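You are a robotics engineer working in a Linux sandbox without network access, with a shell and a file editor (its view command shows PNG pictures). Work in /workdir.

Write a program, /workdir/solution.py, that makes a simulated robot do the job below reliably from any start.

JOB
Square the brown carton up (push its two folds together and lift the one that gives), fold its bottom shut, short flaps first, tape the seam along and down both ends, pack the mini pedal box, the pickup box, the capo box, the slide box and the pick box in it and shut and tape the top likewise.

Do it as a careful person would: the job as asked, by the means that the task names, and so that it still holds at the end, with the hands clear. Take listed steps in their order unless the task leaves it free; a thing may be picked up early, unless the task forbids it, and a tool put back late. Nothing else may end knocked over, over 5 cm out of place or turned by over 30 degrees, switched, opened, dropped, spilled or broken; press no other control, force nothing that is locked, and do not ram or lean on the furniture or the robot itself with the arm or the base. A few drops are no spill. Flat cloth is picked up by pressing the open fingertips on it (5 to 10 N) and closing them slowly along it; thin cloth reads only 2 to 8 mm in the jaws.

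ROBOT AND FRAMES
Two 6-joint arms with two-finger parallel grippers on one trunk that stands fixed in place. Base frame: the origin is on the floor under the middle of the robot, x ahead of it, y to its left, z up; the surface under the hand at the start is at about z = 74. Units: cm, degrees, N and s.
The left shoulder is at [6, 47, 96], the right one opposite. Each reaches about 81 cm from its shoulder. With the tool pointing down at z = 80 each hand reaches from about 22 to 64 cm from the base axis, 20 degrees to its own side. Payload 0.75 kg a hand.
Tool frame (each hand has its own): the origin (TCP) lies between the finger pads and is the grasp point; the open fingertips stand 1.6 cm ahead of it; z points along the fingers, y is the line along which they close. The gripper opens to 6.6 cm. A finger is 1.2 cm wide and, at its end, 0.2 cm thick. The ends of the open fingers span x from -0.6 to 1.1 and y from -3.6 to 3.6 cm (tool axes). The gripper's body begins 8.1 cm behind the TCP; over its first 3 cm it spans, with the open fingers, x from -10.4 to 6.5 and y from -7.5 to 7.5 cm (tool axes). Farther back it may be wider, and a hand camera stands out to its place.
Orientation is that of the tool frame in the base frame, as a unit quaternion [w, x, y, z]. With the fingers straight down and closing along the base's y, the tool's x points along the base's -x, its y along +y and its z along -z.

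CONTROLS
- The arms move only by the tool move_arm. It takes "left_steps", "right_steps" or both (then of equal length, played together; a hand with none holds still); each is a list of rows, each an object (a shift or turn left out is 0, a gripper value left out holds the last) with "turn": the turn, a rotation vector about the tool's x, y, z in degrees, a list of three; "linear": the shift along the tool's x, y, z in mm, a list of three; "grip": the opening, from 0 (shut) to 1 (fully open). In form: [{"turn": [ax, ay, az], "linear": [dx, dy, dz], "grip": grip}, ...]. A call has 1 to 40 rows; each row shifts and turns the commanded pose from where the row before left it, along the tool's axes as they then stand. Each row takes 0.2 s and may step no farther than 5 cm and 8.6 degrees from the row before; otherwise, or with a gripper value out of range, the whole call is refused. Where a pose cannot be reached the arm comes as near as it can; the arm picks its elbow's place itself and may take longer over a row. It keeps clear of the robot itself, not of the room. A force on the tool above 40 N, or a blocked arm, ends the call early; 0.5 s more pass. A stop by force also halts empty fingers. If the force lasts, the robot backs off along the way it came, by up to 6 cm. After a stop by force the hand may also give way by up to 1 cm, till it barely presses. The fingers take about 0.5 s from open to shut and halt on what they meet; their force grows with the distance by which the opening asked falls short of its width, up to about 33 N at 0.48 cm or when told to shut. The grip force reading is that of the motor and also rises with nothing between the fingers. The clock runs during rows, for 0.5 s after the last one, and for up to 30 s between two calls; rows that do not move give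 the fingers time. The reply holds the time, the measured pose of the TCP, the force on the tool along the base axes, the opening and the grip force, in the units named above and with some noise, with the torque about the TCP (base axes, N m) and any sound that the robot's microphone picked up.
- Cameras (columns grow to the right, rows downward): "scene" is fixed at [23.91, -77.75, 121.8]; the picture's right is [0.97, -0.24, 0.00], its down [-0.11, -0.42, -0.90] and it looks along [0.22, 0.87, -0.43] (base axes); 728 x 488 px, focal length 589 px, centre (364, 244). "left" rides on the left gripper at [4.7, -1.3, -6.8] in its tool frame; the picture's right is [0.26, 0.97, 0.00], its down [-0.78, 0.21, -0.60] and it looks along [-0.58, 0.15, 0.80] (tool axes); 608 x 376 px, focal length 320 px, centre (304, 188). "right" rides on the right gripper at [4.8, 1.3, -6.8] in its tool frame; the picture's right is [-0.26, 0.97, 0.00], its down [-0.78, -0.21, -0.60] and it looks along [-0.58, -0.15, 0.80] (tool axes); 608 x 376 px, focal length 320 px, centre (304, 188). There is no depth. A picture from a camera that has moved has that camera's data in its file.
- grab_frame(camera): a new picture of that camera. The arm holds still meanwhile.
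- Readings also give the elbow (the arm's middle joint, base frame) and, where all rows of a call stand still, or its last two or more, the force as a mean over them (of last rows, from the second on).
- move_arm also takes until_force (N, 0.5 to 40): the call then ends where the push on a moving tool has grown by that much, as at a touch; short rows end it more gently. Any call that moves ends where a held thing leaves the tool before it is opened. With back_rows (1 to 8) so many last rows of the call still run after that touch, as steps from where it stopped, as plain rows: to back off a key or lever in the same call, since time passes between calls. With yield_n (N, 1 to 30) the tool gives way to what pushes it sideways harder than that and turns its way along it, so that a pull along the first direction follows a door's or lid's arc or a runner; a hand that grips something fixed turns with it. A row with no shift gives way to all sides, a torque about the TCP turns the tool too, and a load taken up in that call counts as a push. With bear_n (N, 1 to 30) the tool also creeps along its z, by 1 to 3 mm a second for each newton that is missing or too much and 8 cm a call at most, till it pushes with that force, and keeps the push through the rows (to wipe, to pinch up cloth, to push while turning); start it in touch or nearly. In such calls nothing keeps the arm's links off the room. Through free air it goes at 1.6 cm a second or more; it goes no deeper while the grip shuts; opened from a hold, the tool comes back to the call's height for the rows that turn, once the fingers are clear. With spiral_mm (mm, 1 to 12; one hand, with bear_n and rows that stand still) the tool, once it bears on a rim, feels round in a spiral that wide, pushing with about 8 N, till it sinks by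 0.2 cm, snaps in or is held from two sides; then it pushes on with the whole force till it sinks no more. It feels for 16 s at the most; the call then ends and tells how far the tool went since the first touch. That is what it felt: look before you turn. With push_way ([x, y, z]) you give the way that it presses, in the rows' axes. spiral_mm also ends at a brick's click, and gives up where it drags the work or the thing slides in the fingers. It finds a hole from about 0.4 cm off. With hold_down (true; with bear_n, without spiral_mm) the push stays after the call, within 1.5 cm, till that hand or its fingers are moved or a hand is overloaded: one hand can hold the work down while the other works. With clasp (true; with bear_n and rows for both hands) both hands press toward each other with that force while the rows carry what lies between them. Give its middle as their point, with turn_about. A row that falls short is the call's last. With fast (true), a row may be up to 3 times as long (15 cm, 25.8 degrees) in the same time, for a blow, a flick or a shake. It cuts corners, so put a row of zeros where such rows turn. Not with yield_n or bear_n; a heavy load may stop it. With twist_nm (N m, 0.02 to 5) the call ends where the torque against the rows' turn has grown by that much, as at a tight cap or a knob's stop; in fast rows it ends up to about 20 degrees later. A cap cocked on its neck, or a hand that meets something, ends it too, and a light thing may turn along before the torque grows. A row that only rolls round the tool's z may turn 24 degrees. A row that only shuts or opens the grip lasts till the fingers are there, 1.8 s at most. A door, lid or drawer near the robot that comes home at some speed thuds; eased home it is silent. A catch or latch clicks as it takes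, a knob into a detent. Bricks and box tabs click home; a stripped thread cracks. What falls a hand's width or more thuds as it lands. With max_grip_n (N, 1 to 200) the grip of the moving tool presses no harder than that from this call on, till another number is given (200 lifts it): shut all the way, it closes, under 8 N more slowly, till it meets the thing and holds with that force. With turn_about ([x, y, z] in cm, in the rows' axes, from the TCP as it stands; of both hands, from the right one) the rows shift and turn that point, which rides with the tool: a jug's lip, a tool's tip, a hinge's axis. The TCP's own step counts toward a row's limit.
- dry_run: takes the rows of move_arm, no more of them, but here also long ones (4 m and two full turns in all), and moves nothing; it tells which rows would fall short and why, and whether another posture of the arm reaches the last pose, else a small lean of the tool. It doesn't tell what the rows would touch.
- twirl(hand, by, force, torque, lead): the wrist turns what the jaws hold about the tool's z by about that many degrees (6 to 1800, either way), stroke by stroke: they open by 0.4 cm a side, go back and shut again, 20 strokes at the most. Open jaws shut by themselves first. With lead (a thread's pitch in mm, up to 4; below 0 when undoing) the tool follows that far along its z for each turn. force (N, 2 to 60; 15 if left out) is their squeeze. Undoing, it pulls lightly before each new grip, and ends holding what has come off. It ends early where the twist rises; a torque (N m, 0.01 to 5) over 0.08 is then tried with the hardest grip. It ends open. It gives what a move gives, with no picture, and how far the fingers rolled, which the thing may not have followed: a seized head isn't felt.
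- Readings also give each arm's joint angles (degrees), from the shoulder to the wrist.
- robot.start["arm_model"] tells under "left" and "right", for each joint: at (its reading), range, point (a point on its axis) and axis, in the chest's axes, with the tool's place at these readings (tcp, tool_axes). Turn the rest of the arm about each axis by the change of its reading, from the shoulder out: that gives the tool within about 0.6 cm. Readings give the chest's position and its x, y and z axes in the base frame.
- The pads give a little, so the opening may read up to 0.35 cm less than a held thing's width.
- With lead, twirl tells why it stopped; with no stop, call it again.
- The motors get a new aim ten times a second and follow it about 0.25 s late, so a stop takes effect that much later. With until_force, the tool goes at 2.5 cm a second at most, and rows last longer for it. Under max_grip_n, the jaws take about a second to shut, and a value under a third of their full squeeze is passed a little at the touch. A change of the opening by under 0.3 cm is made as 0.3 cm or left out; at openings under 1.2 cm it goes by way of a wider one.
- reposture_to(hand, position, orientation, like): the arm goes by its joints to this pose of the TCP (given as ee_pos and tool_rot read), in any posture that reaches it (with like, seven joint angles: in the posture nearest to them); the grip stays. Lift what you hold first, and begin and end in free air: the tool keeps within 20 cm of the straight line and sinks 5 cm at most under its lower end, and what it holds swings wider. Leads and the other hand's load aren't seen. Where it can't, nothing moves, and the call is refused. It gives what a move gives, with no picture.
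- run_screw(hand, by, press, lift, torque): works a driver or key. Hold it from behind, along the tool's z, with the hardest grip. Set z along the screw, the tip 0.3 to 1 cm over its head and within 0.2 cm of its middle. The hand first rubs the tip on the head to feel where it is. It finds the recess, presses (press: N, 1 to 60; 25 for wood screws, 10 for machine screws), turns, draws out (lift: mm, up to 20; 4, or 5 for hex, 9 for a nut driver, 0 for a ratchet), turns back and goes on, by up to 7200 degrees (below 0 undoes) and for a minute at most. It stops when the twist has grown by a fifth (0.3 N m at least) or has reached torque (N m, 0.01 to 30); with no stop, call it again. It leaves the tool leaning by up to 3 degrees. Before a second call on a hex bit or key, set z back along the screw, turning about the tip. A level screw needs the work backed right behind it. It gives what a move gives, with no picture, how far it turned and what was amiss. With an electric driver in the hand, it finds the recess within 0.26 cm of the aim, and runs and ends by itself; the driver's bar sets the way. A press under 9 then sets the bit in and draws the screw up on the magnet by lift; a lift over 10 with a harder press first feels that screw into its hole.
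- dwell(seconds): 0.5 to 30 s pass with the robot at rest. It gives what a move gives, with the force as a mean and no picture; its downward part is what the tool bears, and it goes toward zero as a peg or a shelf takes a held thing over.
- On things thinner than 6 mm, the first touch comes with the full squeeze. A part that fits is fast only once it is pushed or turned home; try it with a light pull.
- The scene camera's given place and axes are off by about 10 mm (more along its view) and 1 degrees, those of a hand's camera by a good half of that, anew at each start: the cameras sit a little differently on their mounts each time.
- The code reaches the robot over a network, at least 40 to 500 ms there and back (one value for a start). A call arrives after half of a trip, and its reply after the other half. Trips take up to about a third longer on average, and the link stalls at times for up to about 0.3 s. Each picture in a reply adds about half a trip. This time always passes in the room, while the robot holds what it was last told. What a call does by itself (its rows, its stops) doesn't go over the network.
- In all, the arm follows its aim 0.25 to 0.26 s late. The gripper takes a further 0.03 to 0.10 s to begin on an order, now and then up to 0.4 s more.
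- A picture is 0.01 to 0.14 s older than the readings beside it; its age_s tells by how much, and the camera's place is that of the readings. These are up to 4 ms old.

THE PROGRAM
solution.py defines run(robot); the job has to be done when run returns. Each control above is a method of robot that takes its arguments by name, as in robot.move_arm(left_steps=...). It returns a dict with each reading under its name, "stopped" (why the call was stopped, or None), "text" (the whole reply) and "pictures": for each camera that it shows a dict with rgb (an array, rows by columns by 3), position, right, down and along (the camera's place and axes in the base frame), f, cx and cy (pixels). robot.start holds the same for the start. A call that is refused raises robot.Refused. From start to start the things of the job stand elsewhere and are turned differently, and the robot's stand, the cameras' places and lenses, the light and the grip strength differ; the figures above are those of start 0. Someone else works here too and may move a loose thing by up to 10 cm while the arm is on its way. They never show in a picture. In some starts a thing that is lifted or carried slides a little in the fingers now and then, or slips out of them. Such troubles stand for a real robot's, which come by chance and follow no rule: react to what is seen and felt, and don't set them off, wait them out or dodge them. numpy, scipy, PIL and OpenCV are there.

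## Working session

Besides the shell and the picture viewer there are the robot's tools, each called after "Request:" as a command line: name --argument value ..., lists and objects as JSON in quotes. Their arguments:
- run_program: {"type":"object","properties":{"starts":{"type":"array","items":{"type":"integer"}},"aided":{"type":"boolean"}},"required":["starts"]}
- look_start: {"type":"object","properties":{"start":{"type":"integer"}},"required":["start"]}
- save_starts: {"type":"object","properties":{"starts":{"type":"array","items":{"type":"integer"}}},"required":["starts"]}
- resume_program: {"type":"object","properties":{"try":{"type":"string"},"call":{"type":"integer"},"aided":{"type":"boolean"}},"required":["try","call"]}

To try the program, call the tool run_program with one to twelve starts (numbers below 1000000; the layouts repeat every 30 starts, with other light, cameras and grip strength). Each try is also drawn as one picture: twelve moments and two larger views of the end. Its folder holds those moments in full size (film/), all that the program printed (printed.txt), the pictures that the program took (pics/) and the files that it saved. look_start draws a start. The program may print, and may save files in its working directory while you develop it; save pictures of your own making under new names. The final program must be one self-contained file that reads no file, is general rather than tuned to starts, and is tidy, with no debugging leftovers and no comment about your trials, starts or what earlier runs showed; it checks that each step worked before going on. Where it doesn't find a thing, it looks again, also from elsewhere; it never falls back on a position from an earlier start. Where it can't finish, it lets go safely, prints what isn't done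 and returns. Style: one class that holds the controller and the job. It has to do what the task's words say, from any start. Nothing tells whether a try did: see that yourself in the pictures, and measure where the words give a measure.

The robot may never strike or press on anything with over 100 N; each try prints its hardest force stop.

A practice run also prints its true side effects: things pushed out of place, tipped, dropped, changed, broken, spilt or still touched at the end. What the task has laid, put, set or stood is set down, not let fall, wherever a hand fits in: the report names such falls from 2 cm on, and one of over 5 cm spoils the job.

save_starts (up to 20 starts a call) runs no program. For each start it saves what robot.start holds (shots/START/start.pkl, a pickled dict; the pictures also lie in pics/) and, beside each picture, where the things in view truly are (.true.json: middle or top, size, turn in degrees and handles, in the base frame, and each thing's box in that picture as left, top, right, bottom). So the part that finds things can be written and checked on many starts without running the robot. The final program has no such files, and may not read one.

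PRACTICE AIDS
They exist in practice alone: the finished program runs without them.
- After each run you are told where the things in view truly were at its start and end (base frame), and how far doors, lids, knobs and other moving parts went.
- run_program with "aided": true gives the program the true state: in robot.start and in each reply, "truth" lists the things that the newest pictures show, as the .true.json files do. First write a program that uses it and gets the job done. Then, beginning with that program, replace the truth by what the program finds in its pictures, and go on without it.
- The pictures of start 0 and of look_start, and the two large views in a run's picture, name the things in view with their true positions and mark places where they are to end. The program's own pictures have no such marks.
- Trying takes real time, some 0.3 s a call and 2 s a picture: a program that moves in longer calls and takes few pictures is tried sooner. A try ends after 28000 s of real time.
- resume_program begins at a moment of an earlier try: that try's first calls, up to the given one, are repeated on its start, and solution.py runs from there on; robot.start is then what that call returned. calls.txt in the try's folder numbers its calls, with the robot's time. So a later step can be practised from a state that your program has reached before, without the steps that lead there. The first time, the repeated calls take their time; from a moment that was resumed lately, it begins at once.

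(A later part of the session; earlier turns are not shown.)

View /workdir/tmp/s.png

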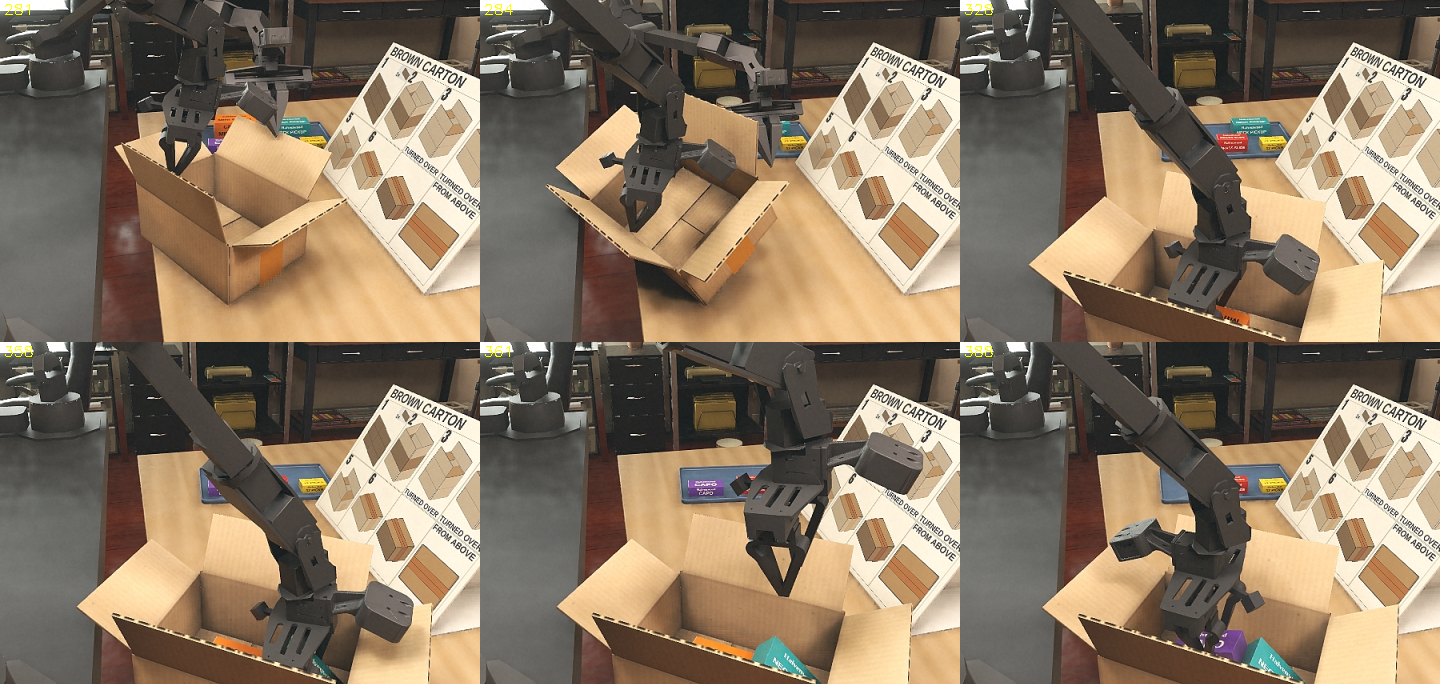

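```bash
cd /workdir; ls src dev tmp; wc -l src/*.py dev/*.py
```

```text
dev:
ba.py
base.py
cal0.py
dev2.py
e1.py
e10.py
e11.py
e12.py
e13.py
e14.py
e15.py
e16.py
e17.py
e18.py
e19.py
e2.py
e20.py
e21.py
e22.py
e23.py
e24.py
e25.py
e26.py
e27.py
e28.py
e29.py
e3.py
e4.py
e5.py
e6.py
e7.py
e8.py
e9.py
h.py
harness.py
kin.py
layouts.py
mock.py
old_control.py
old_geom.py
s1.py
s2.py
truth.py
x1.py
x2.py
x3.py
x4.py

src:
a_geom.py
b_things.py
c_vision.py
d_control.py
e_look.py
f_square.py
g_carton.py
h_tape.py
i_pack.py
y_steps.py

tmp:
a.png
a1.py
a2.py
a3.py
a4.py
a5.py
a6.py
calls.py
crop.py
des.py
f_job_old.py
flip.py
fr.py
fr2.py
fr3.py
fr4.py
g1.py
g2.py
gunov.py
hm.py
k1.py
k2.py
k3.py
lay.py
ld.py
lib.py
m1.py
map.py
mock.py
mock_all.txt
mv.py
ov.py
plot.py
r1.txt
r2.txt
rect.py
region.py
region2.py
s.png
sheet.py
t.py
t2.py
t3.py
top.py
tr0.pkl
tr10.pkl
tr20.pkl
v.py
wall.py
   290 src/a_geom.py
    90 src/b_things.py
   203 src/c_vision.py
   298 src/d_control.py
    51 src/e_look.py
   155 src/f_square.py
   222 src/g_carton.py
   127 src/h_tape.py
   118 src/i_pack.py
    21 src/y_steps.py
    77 dev/ba.py
   115 dev/base.py
     2 dev/cal0.py
   137 dev/dev2.py
    21 dev/e1.py
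    19 dev/e10.py
    16 dev/e11.py
    21 dev/e12.py
    24 dev/e13.py
    15 dev/e14.py
     4 dev/e15.py
    20 dev/e16.py
    19 dev/e17.py
    15 dev/e18.py
    23 dev/e19.py
    11 dev/e2.py
    15 dev/e20.py
    18 dev/e21.py
    16 dev/e22.py
    18 dev/e23.py
     7 dev/e24.py
    10 dev/e25.py
     7 dev/e26.py
    11 dev/e27.py
    43 dev/e28.py
    30 dev/e29.py
    19 dev/e3.py
    12 dev/e4.py
    10 dev/e5.py
    11 dev/e6.py
    11 dev/e7.py
    17 dev/e8.py
    20 dev/e9.py
   108 dev/h.py
    92 dev/harness.py
    20 dev/kin.py
    27 dev/layouts.py
    61 dev/mock.py
   142 dev/old_control.py
   163 dev/old_geom.py
    15 dev/s1.py
    16 dev/s2.py
    43 dev/truth.py
     3 dev/x1.py
    27 dev/x2.py
    51 dev/x3.py
    10 dev/x4.py
  3167 total
```

```bash
cd /workdir; cat src/a_geom.py src/b_things.py
```

```text
"""Squares a flat carton, tapes its bottom, packs five boxes in it and tapes it shut.

Units are cm, degrees, N and s. A frame is a 4 x 4 matrix, given in the base frame unless
said otherwise. Most functions take stacks of frames, so that many candidate motions can
be judged at once. A solid is a list of blocks, each a frame with its three half sizes.
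"""
import itertools
import re
from functools import partial
from types import SimpleNamespace

import cv2
import numpy as np
from scipy.optimize import minimize
from scipy.spatial.transform import Rotation

HANDS = ('left', 'right')
OTHER = {'left': 'right', 'right': 'left'}
TABLE = 74.0


class Trouble(Exception):
    """A step could not be planned, or did not work."""


# ---------------------------------------------------------------- geometry

def vec(*values):
    return np.array(values, float)


def norm(v):
    return np.linalg.norm(v, axis=-1)


def unit(v):
    return v / norm(v)[..., None]


def sin(degrees):
    return np.sin(np.radians(degrees))


def cos(degrees):
    return np.cos(np.radians(degrees))


def atan(y, x):
    return np.degrees(np.arctan2(y, x))


def wrap(degrees, period=360):
    return (degrees + period / 2) % period - period / 2


def grid(*ranges):
    """All combinations of the values, as columns that broadcast against a row of waypoints."""
    return [values.reshape(-1, 1).astype(float) for values in np.meshgrid(*ranges, indexing='ij')]


def shift(x=0.0, y=0.0, z=0.0):
    offset = np.stack(np.broadcast_arrays(x, y, z), -1)
    frame = np.zeros(offset.shape[:-1] + (4, 4)) + np.eye(4)
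    frame[..., :3, 3] = offset
    return frame


def turn(axis, degrees):
    i, j = {'x': (1, 2), 'y': (2, 0), 'z': (0, 1)}[axis]
    frame = np.zeros(np.shape(degrees) + (4, 4)) + np.eye(4)
    frame[..., i, i] = frame[..., j, j] = cos(degrees)
    frame[..., j, i] = sin(degrees)
    frame[..., i, j] = -frame[..., j, i]
    return frame


def stand(x, y, z, yaw):
    return shift(x, y, z) @ turn('z', yaw)


def lean(toward, degrees):
    """A tool that points down and leans its tips along the bearing `toward`.

    Its jaws close across that bearing, and its camera is on the low side.
    """
    return turn('z', toward) @ turn('y', 180 - np.asarray(degrees))


def origin(frame):
    return frame[..., :3, 3]


def yaw_of(frame):
    return atan(frame[..., 1, 0], frame[..., 0, 0])


def invert(frame):
    back = np.zeros_like(frame)
    back[..., :3, :3] = np.swapaxes(frame[..., :3, :3], -1, -2)
    back[..., :3, 3:] = -back[..., :3, :3] @ frame[..., :3, 3:]
    back[..., 3, 3] = 1
    return back


def apply(frame, points):
    return points @ np.swapaxes(frame[..., :3, :3], -1, -2) + frame[..., None, :3, 3]


def step_frame(step):
    """The frame of a shift and a rotation vector, six numbers in all."""
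    frame = shift(*step[:3])
    frame[:3, :3] = Rotation.from_rotvec(step[3:], degrees=True).as_matrix()
    return frame


def step_between(a, b):
    """The shift and the rotation vector from a to b, in the axes of a."""
    change = invert(a) @ b
    return np.r_[origin(change), Rotation.from_matrix(change[:3, :3]).as_rotvec(degrees=True)]


def part_way(path, share):
    """The frame at a share of the way along a path."""
    leg = min(int(share * (len(path) - 1)), len(path) - 2)
    return path[leg] @ step_frame(step_between(path[leg], path[leg + 1]) * (share * (len(path) - 1) - leg))


def glide(start, goal, share):
    """A level frame at a share of the way from one to another."""
    x, y, z = (start[..., k, 3] + (goal[..., k, 3] - start[..., k, 3]) * share for k in range(3))
    return stand(x, y, z, yaw_of(start) + wrap(yaw_of(goal) - yaw_of(start)) * share)


def ramp(*values, count=5):
    """Evenly spaced values from each of the given ones to the next."""
    return np.interp(np.arange((len(values) - 1) * count + 1) / count, np.arange(len(values)), values)


def join(*paths):
    """Paths, or stacks of candidate paths, one after the other."""
    paths = [path if path.ndim > 2 else path[None] for path in paths]
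    stack = np.broadcast_shapes(*[path.shape[:-3] for path in paths])
    return np.concatenate([np.broadcast_to(path, stack + path.shape[-3:]) for path in paths], -3)


def block(frame, *size):
    return frame, vec(*size) / 2


def moved(frame, solid):
    return [(frame @ part, half) for part, half in solid]


def distance(points, solid):
    """How far the points are from a solid; below zero inside it."""
    nearest = np.full(points.shape[:-1], 99.0)
    for frame, half in solid:
        out = np.abs(apply(invert(frame), points)) - half
        x, y, z = out[..., 0], out[..., 1], out[..., 2]
        gap = np.sqrt(np.maximum(x, 0) ** 2 + np.maximum(y, 0) ** 2 + np.maximum(z, 0) ** 2)
        nearest = np.minimum(nearest, gap + np.minimum(np.maximum(np.maximum(x, y), z), 0))
    return nearest


def outline(solid, spacing=2.5):
    """Points along the edges of a solid."""
    points = []
    for frame, half in solid:
        shares = np.array(list(itertools.product(*[np.linspace(-1, 1, int(2 * h / spacing) + 2) for h in half])))
        points.append(apply(frame, shares[(np.abs(shares) == 1).sum(1) >= 2] * half))
    return np.vstack(points)


# ---------------------------------------------------------------- the arms

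SHOULDER = {'left': vec(6, 47, 96), 'right': vec(6, -47, 96)}
JOINT_SIGN = {'left': vec(-1, 1, 1, -1, 1, -1), 'right': np.ones(6)}
UPPER_ARM, FOREARM, HAND = vec(5.95, 0, 30), 30.0, 19.97
# The wrist is kept bent one way, so that no move runs through its singular posture.
JOINT_LOW = vec(-174, -103, 3, -174, 10, -174.5)
JOINT_HIGH = vec(174, 69, 177, 174, 122, 174.5)
# In N m for each degree.
STIFFNESS = vec(2.65, 2.65, 3.5, 1.25, 1.4, 1.0)
OPEN = 6.6
# The tool's frame, seen from the middle of the fingertips.
TIPS = shift(-0.25, 0, -1.6)
TIP_CORNERS = np.array([(x, y, 0) for x in (-0.6, 0.6) for y in (-0.2, 0.2)])
PLATFORM = [block(shift(-1.5, 0, 64.8), 40, 200, 40)]

# Balls (x, y, z, radius) that fill a finger, from its face outward, and the rest of the left hand.
FINGER_BALLS = np.array(
    [(x, y, z, r) for xs, y, z, r in [((-0.2, 0.7), 0.15, 1.35, 0.25), ((-0.4, 0.75), 0.38, 0.5, 0.4),
                                      ((-0.65, 0.85), 0.67, -0.6, 0.65), ((-0.95, 0.95), 1.0, -2, 0.95),
                                      ((-1.7, 0, 1.3), 1.35, -4.2, 1.3), ((-1, 1), 1.4, -6.4, 1.35)] for x in xs])
PALM_BALLS = np.array(
    [(x, y, -9.2, 1.25) for x in (-1.8, 1.4) for y in np.linspace(-6.4, 6.4, 8)]
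    + [(x, y, z, r) for x, z, r in [(-1.2, -11.7, 2.2), (-5.3, -12.4, 1.2), (-8, -12.2, 1.6), (-10.2, -11.3, 1.6)]
       for y in (-1, 1)]
    + [(4.9, -1.9, -8.6, 1.4), (4.9, -0.7, -8.6, 1.4)] + [(0, 0, z, 3.8) for z in (-15.5, -18, -20)])


def arm_frames(hand, q):
    """The frames of the elbow and of the tool at these joint angles."""
    q = np.moveaxis(q, -1, 0)
    elbow = stand(*SHOULDER[hand], q[0]) @ turn('y', q[1]) @ shift(*UPPER_ARM) @ turn('y', q[2])
    return elbow, elbow @ stand(0, 0, FOREARM, q[3]) @ turn('y', q[4]) @ stand(0, 0, HAND, q[5])


def forward(hand, q):
    return arm_frames(hand, q)[1]


def wrist_of(tool):
    return origin(tool) - tool[..., :3, 2] * HAND


def inverse(hand, tool):
    """The joint angles for a frame of the tool; those of a stretched arm where it is out of reach."""
    x, y, z = np.moveaxis(wrist_of(tool) - SHOULDER[hand], -1, 0)
    out, upper, crank = np.hypot(x, y), norm(UPPER_ARM), atan(UPPER_ARM[0], UPPER_ARM[2])
    bend = np.degrees(np.arccos(np.clip((out ** 2 + z ** 2 - upper ** 2 - FOREARM ** 2) / (2 * upper * FOREARM), -1, 1)))
    base, lift = atan(y, x), atan(out, z) - atan(FOREARM * sin(bend), upper + FOREARM * cos(bend)) - crank
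    m = turn('y', -lift - bend - crank) @ turn('z', -base) @ tool
    return np.stack([base, lift, bend + crank, atan(m[..., 1, 2], m[..., 0, 2]),
                     atan(np.hypot(m[..., 0, 2], m[..., 1, 2]), m[..., 2, 2]), atan(m[..., 2, 1], -m[..., 2, 0])], -1)


def lag(q, drive):
    """How far the soft joints stay behind their aims: through friction against the way they are driven, and by sagging."""
    forearm = sin(q[1] + q[2])
    load = sin(q[1] + 11) + 0.67 * forearm
    return drive * vec(0.14, 0.53 + 0.43 * abs(load), 0.43, 0.15, 0.25, 0.15) - vec(0, 1.13 * load, 0.42 * forearm, 0, 0, 0)


def pressing(hand, tools, points, forces):
    """The frames to aim at so that the soft arm, held at `tools`, pushes with `forces` at the frames `points`."""
    q = inverse(hand, tools)
    nudged = forward(hand, q[..., None, :] + np.eye(6)) @ (invert(tools) @ points)[..., None, :, :]
    torques = ((origin(nudged) - origin(points)[..., None, :]) * forces[..., None, :]).sum(-1) * np.degrees(0.01)
    return forward(hand, q + torques / STIFFNESS)


def slack(hand, paths):
    """How far paths stay from the limits of the arm, in cm; five degrees count as one."""
    q = inverse(hand, paths)
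    limits = np.minimum(q - JOINT_LOW, JOINT_HIGH - q).min(-1) / 5
    reach = 60.4 - norm(wrist_of(paths) - SHOULDER[hand])
    jumps = np.abs(np.diff(q, axis=-2)).max((-1, -2), initial=0) > 150
    # The housing on the back of the hand can meet the forearm.
    toward_arm = -0.76 * sin(q[..., 4]) * cos(q[..., 5]) - 0.65 * cos(q[..., 4])
    housing = 13.4 * np.sqrt(1 - np.clip(toward_arm, 0, 1) ** 2) - 6
    return np.minimum(np.minimum(limits, reach), housing).min(-1) - 20 * jumps


def hand_balls(hand, opening):
    """The balls of a hand in the tool's frame. Those of the fingertips come first."""
    finger = FINGER_BALLS + vec(0, opening / 2, 0, 0)
    fingers = np.stack([finger, finger * vec(1, -1, 1, 1)], 1).reshape(-1, 4)
    return np.vstack([fingers, PALM_BALLS * vec(1, 1 if hand == 'left' else -1, 1, 1)])


def arm_balls(hand, q, balls):
    """The centres and radii of the balls of a hand, and of more balls along its arm."""
    elbow, tool = arm_frames(hand, q)
    elbow, shares = origin(elbow)[..., None, :], np.linspace(0, 1, 7)[:-1, None]
    links = [elbow + (end - elbow) * shares for end in (wrist_of(tool)[..., None, :], SHOULDER[hand])]
    return np.concatenate([apply(tool, balls[:, :3])] + links, -2), np.r_[balls[:, 3], [3.8] * 6, [4.5] * 6]


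def read_tool(hand, reading):
    w, x, y, z = reading[hand + '_tool_rot']
    frame = shift(*reading[hand + '_ee_pos'])
    frame[:3, :3] = Rotation.from_quat([x, y, z, w]).as_matrix()
    return frame


def read_joints(hand, reading):
    return vec(*reading[hand + '_joint angles'])[[0, 1, 3, 4, 5, 6]] * JOINT_SIGN[hand]


def read_camera(picture):
    u, _, vt = np.linalg.svd(np.column_stack([picture['right'], picture['down'], picture['along']]))
    frame = shift(*picture['position'])
    frame[:3, :3] = u @ vt
    return frame


# Where each arm waits, clear of the work.
REST = {hand: inverse(hand, shift(34, 38 * side, 108) @ lean(0, 0)) for hand, side in zip(HANDS, (1, -1))}


# ---------------------------------------------------------------- the things

# Each box's size, its colour, and its spot in the carton: along, across and above the floor.
BOXES = {
    'mini pedal box': SimpleNamespace(size=vec(10.2, 5.2, 4.4), colour=(24, 10, 0.66), spot=(-0.4, 0, 0)),
    'pickup box': SimpleNamespace(size=vec(9.2, 4.6, 3.2), colour=(175, 22, 0.3), spot=(6.2, 0, 0)),
    'capo box': SimpleNamespace(size=vec(8, 3.8, 2.4), colour=(277, 25, 0.24), spot=(0, 0, 4.4)),
    'slide box': SimpleNamespace(size=vec(7, 3.2, 3.2), colour=(3, 10, 0.52), spot=(-6.8, 0, 0)),
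    'pick box': SimpleNamespace(size=vec(5.8, 3.6, 2), colour=(50, 9, 0.58), spot=(0, 0, 6.8))}
TRAY_FLOOR = TABLE + 0.4
TRAY = [block(shift(0, 0, 0.2), 32, 19, 0.4)] + [
    part for side in (1, -1) for part in (block(shift(15.7 * side, 0, 0.6), 0.6, 19, 1.2),
                                          block(shift(0, 9.2 * side, 0.6), 32, 0.6, 1.2))]
# The leaflet, from the middle of its foot: the sheet that leans back, and the space under it.
LEAFLET = [block(turn('y', -53) @ shift(16.5, 0, -4), 34, 43, 8), block(shift(14, 0, 5), 12, 43, 10)]

# The tape gun lies on its side: x runs from the handle to the roller, and the roll is on the side of y.
GUN_MIDDLE = TABLE + 2.9
GUN_HANDLE = [block(shift(-9, -1.6, 0), 12.8, 2.2, 3.2)]
GUN_HEAD = [block(stand(3.4, 0.9, 0, yaw), 10.6, 4.4, 5.8) for yaw in (0, 45, 90, 135)] + [
    block(shift(11.5, -3.8, 0), 7.2, 4.8, 5.8)]
ROLLER, ROLLER_RADIUS = shift(14, -5.05, 0), 1.2
# Lifted by its handle, the gun turns in the fingers till the handle meets the hand.
GUN_DROOP = 56

# The carton's frame lies in the middle of its tube, with x along the long walls and z toward the
# upper flaps. The walls count counterclockwise from the long one on the side of -y.
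CARD, FLAP = 0.36, 8.1
HALF_LENGTH, HALF_WIDTH = 11.0, 8.0
HINGE_HEIGHT = (5.05, 4.7, 5.05, 4.7)
ON_FLAPS, ON_BOTTOM = TABLE + 5.05 + FLAP, TABLE + 5.05 + CARD / 2
# The x, y and yaw that are best for taping.
TAPING = (37, -14, -40)
# The roller's way over the carton, in outline: along the seam, above it, and the gun's pitch.
SEAM = vec(18, 15, 5, -4, -13.5, -12.5, -16.5, -18.5), vec(1, -5.5, 1, 1, -1.5, -5.5, -5.5, 5), vec(102, 102, 92, 65, 33, 30, 62, 65)


def gun_grip(slant, skew=0):
    """The tool's frame on the gun's handle."""
    return shift(-5, -1.6, 0.3) @ lean(skew, slant) @ turn('z', 180)


def seam_tools(carton_frame, gun_in_hand, along, above, pitch):
    """The tool's frames that bring the roller to places along the seam, reckoned from the shut flaps' face."""
    roller = carton_frame @ shift(along, 0, HINGE_HEIGHT[0] + CARD / 2 + above) @ turn('y', pitch) @ turn('x', 90)
    return roller @ invert(ROLLER) @ invert(gun_in_hand)


def new_carton(frame, shear=90.0, upper=(0, 0, 0, 0), lower=(0, 0, 0, 0)):
    """A carton whose walls meet at the angle `shear`, with its flaps folded in by the given angles."""
    return SimpleNamespace(frame=frame, shear=shear, upper=list(upper), lower=list(lower))


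def changed(thing, **changes):
    return SimpleNamespace(**{**vars(thing), **changes})


def lying_carton(ground, shear):
    """The carton on its front wall, whose middle is the origin of `ground`."""
    return new_carton(ground @ turn('x', 90) @ shift(HALF_WIDTH * cos(shear), CARD + HALF_WIDTH * sin(shear)), shear)


def ground_of(carton):
    return carton.frame @ invert(lying_carton(np.eye(4), carton.shear).frame)


def wall_frame(carton, k):
    """The middle of a wall, with y pointing inward."""
    across = shift(HALF_LENGTH) @ turn('z', carton.shear) if k % 2 else shift(
        -HALF_WIDTH * cos(carton.shear), -HALF_WIDTH * sin(carton.shear))
    return carton.frame @ turn('z', 180 * (k // 2)) @ across @ shift(0, -CARD / 2)


def flap_frame(carton, k, angle, lower=False):
    """The hinge of a flap, with z along the flap and y to its inner side."""
    return wall_frame(carton, k) @ turn('y', 180 * lower) @ shift(0, 0, HINGE_HEIGHT[k]) @ turn('x', -np.asarray(angle))


def carton_solid(carton, without=()):
    """The walls and the flaps, but for the upper flaps that are named."""
    solid = []
    for k in range(4):
        width = 2 * (HALF_WIDTH if k % 2 else HALF_LENGTH)
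        solid.append(block(wall_frame(carton, k), width, CARD, 2 * HINGE_HEIGHT[k]))
        for lower, angle in ((False, carton.upper[k]), (True, carton.lower[k])):
            if lower or k not in without:
                solid.append(block(flap_frame(carton, k, angle, lower) @ shift(0, 0, FLAP / 2), width - 0.6, CARD, FLAP))
    return solid
```

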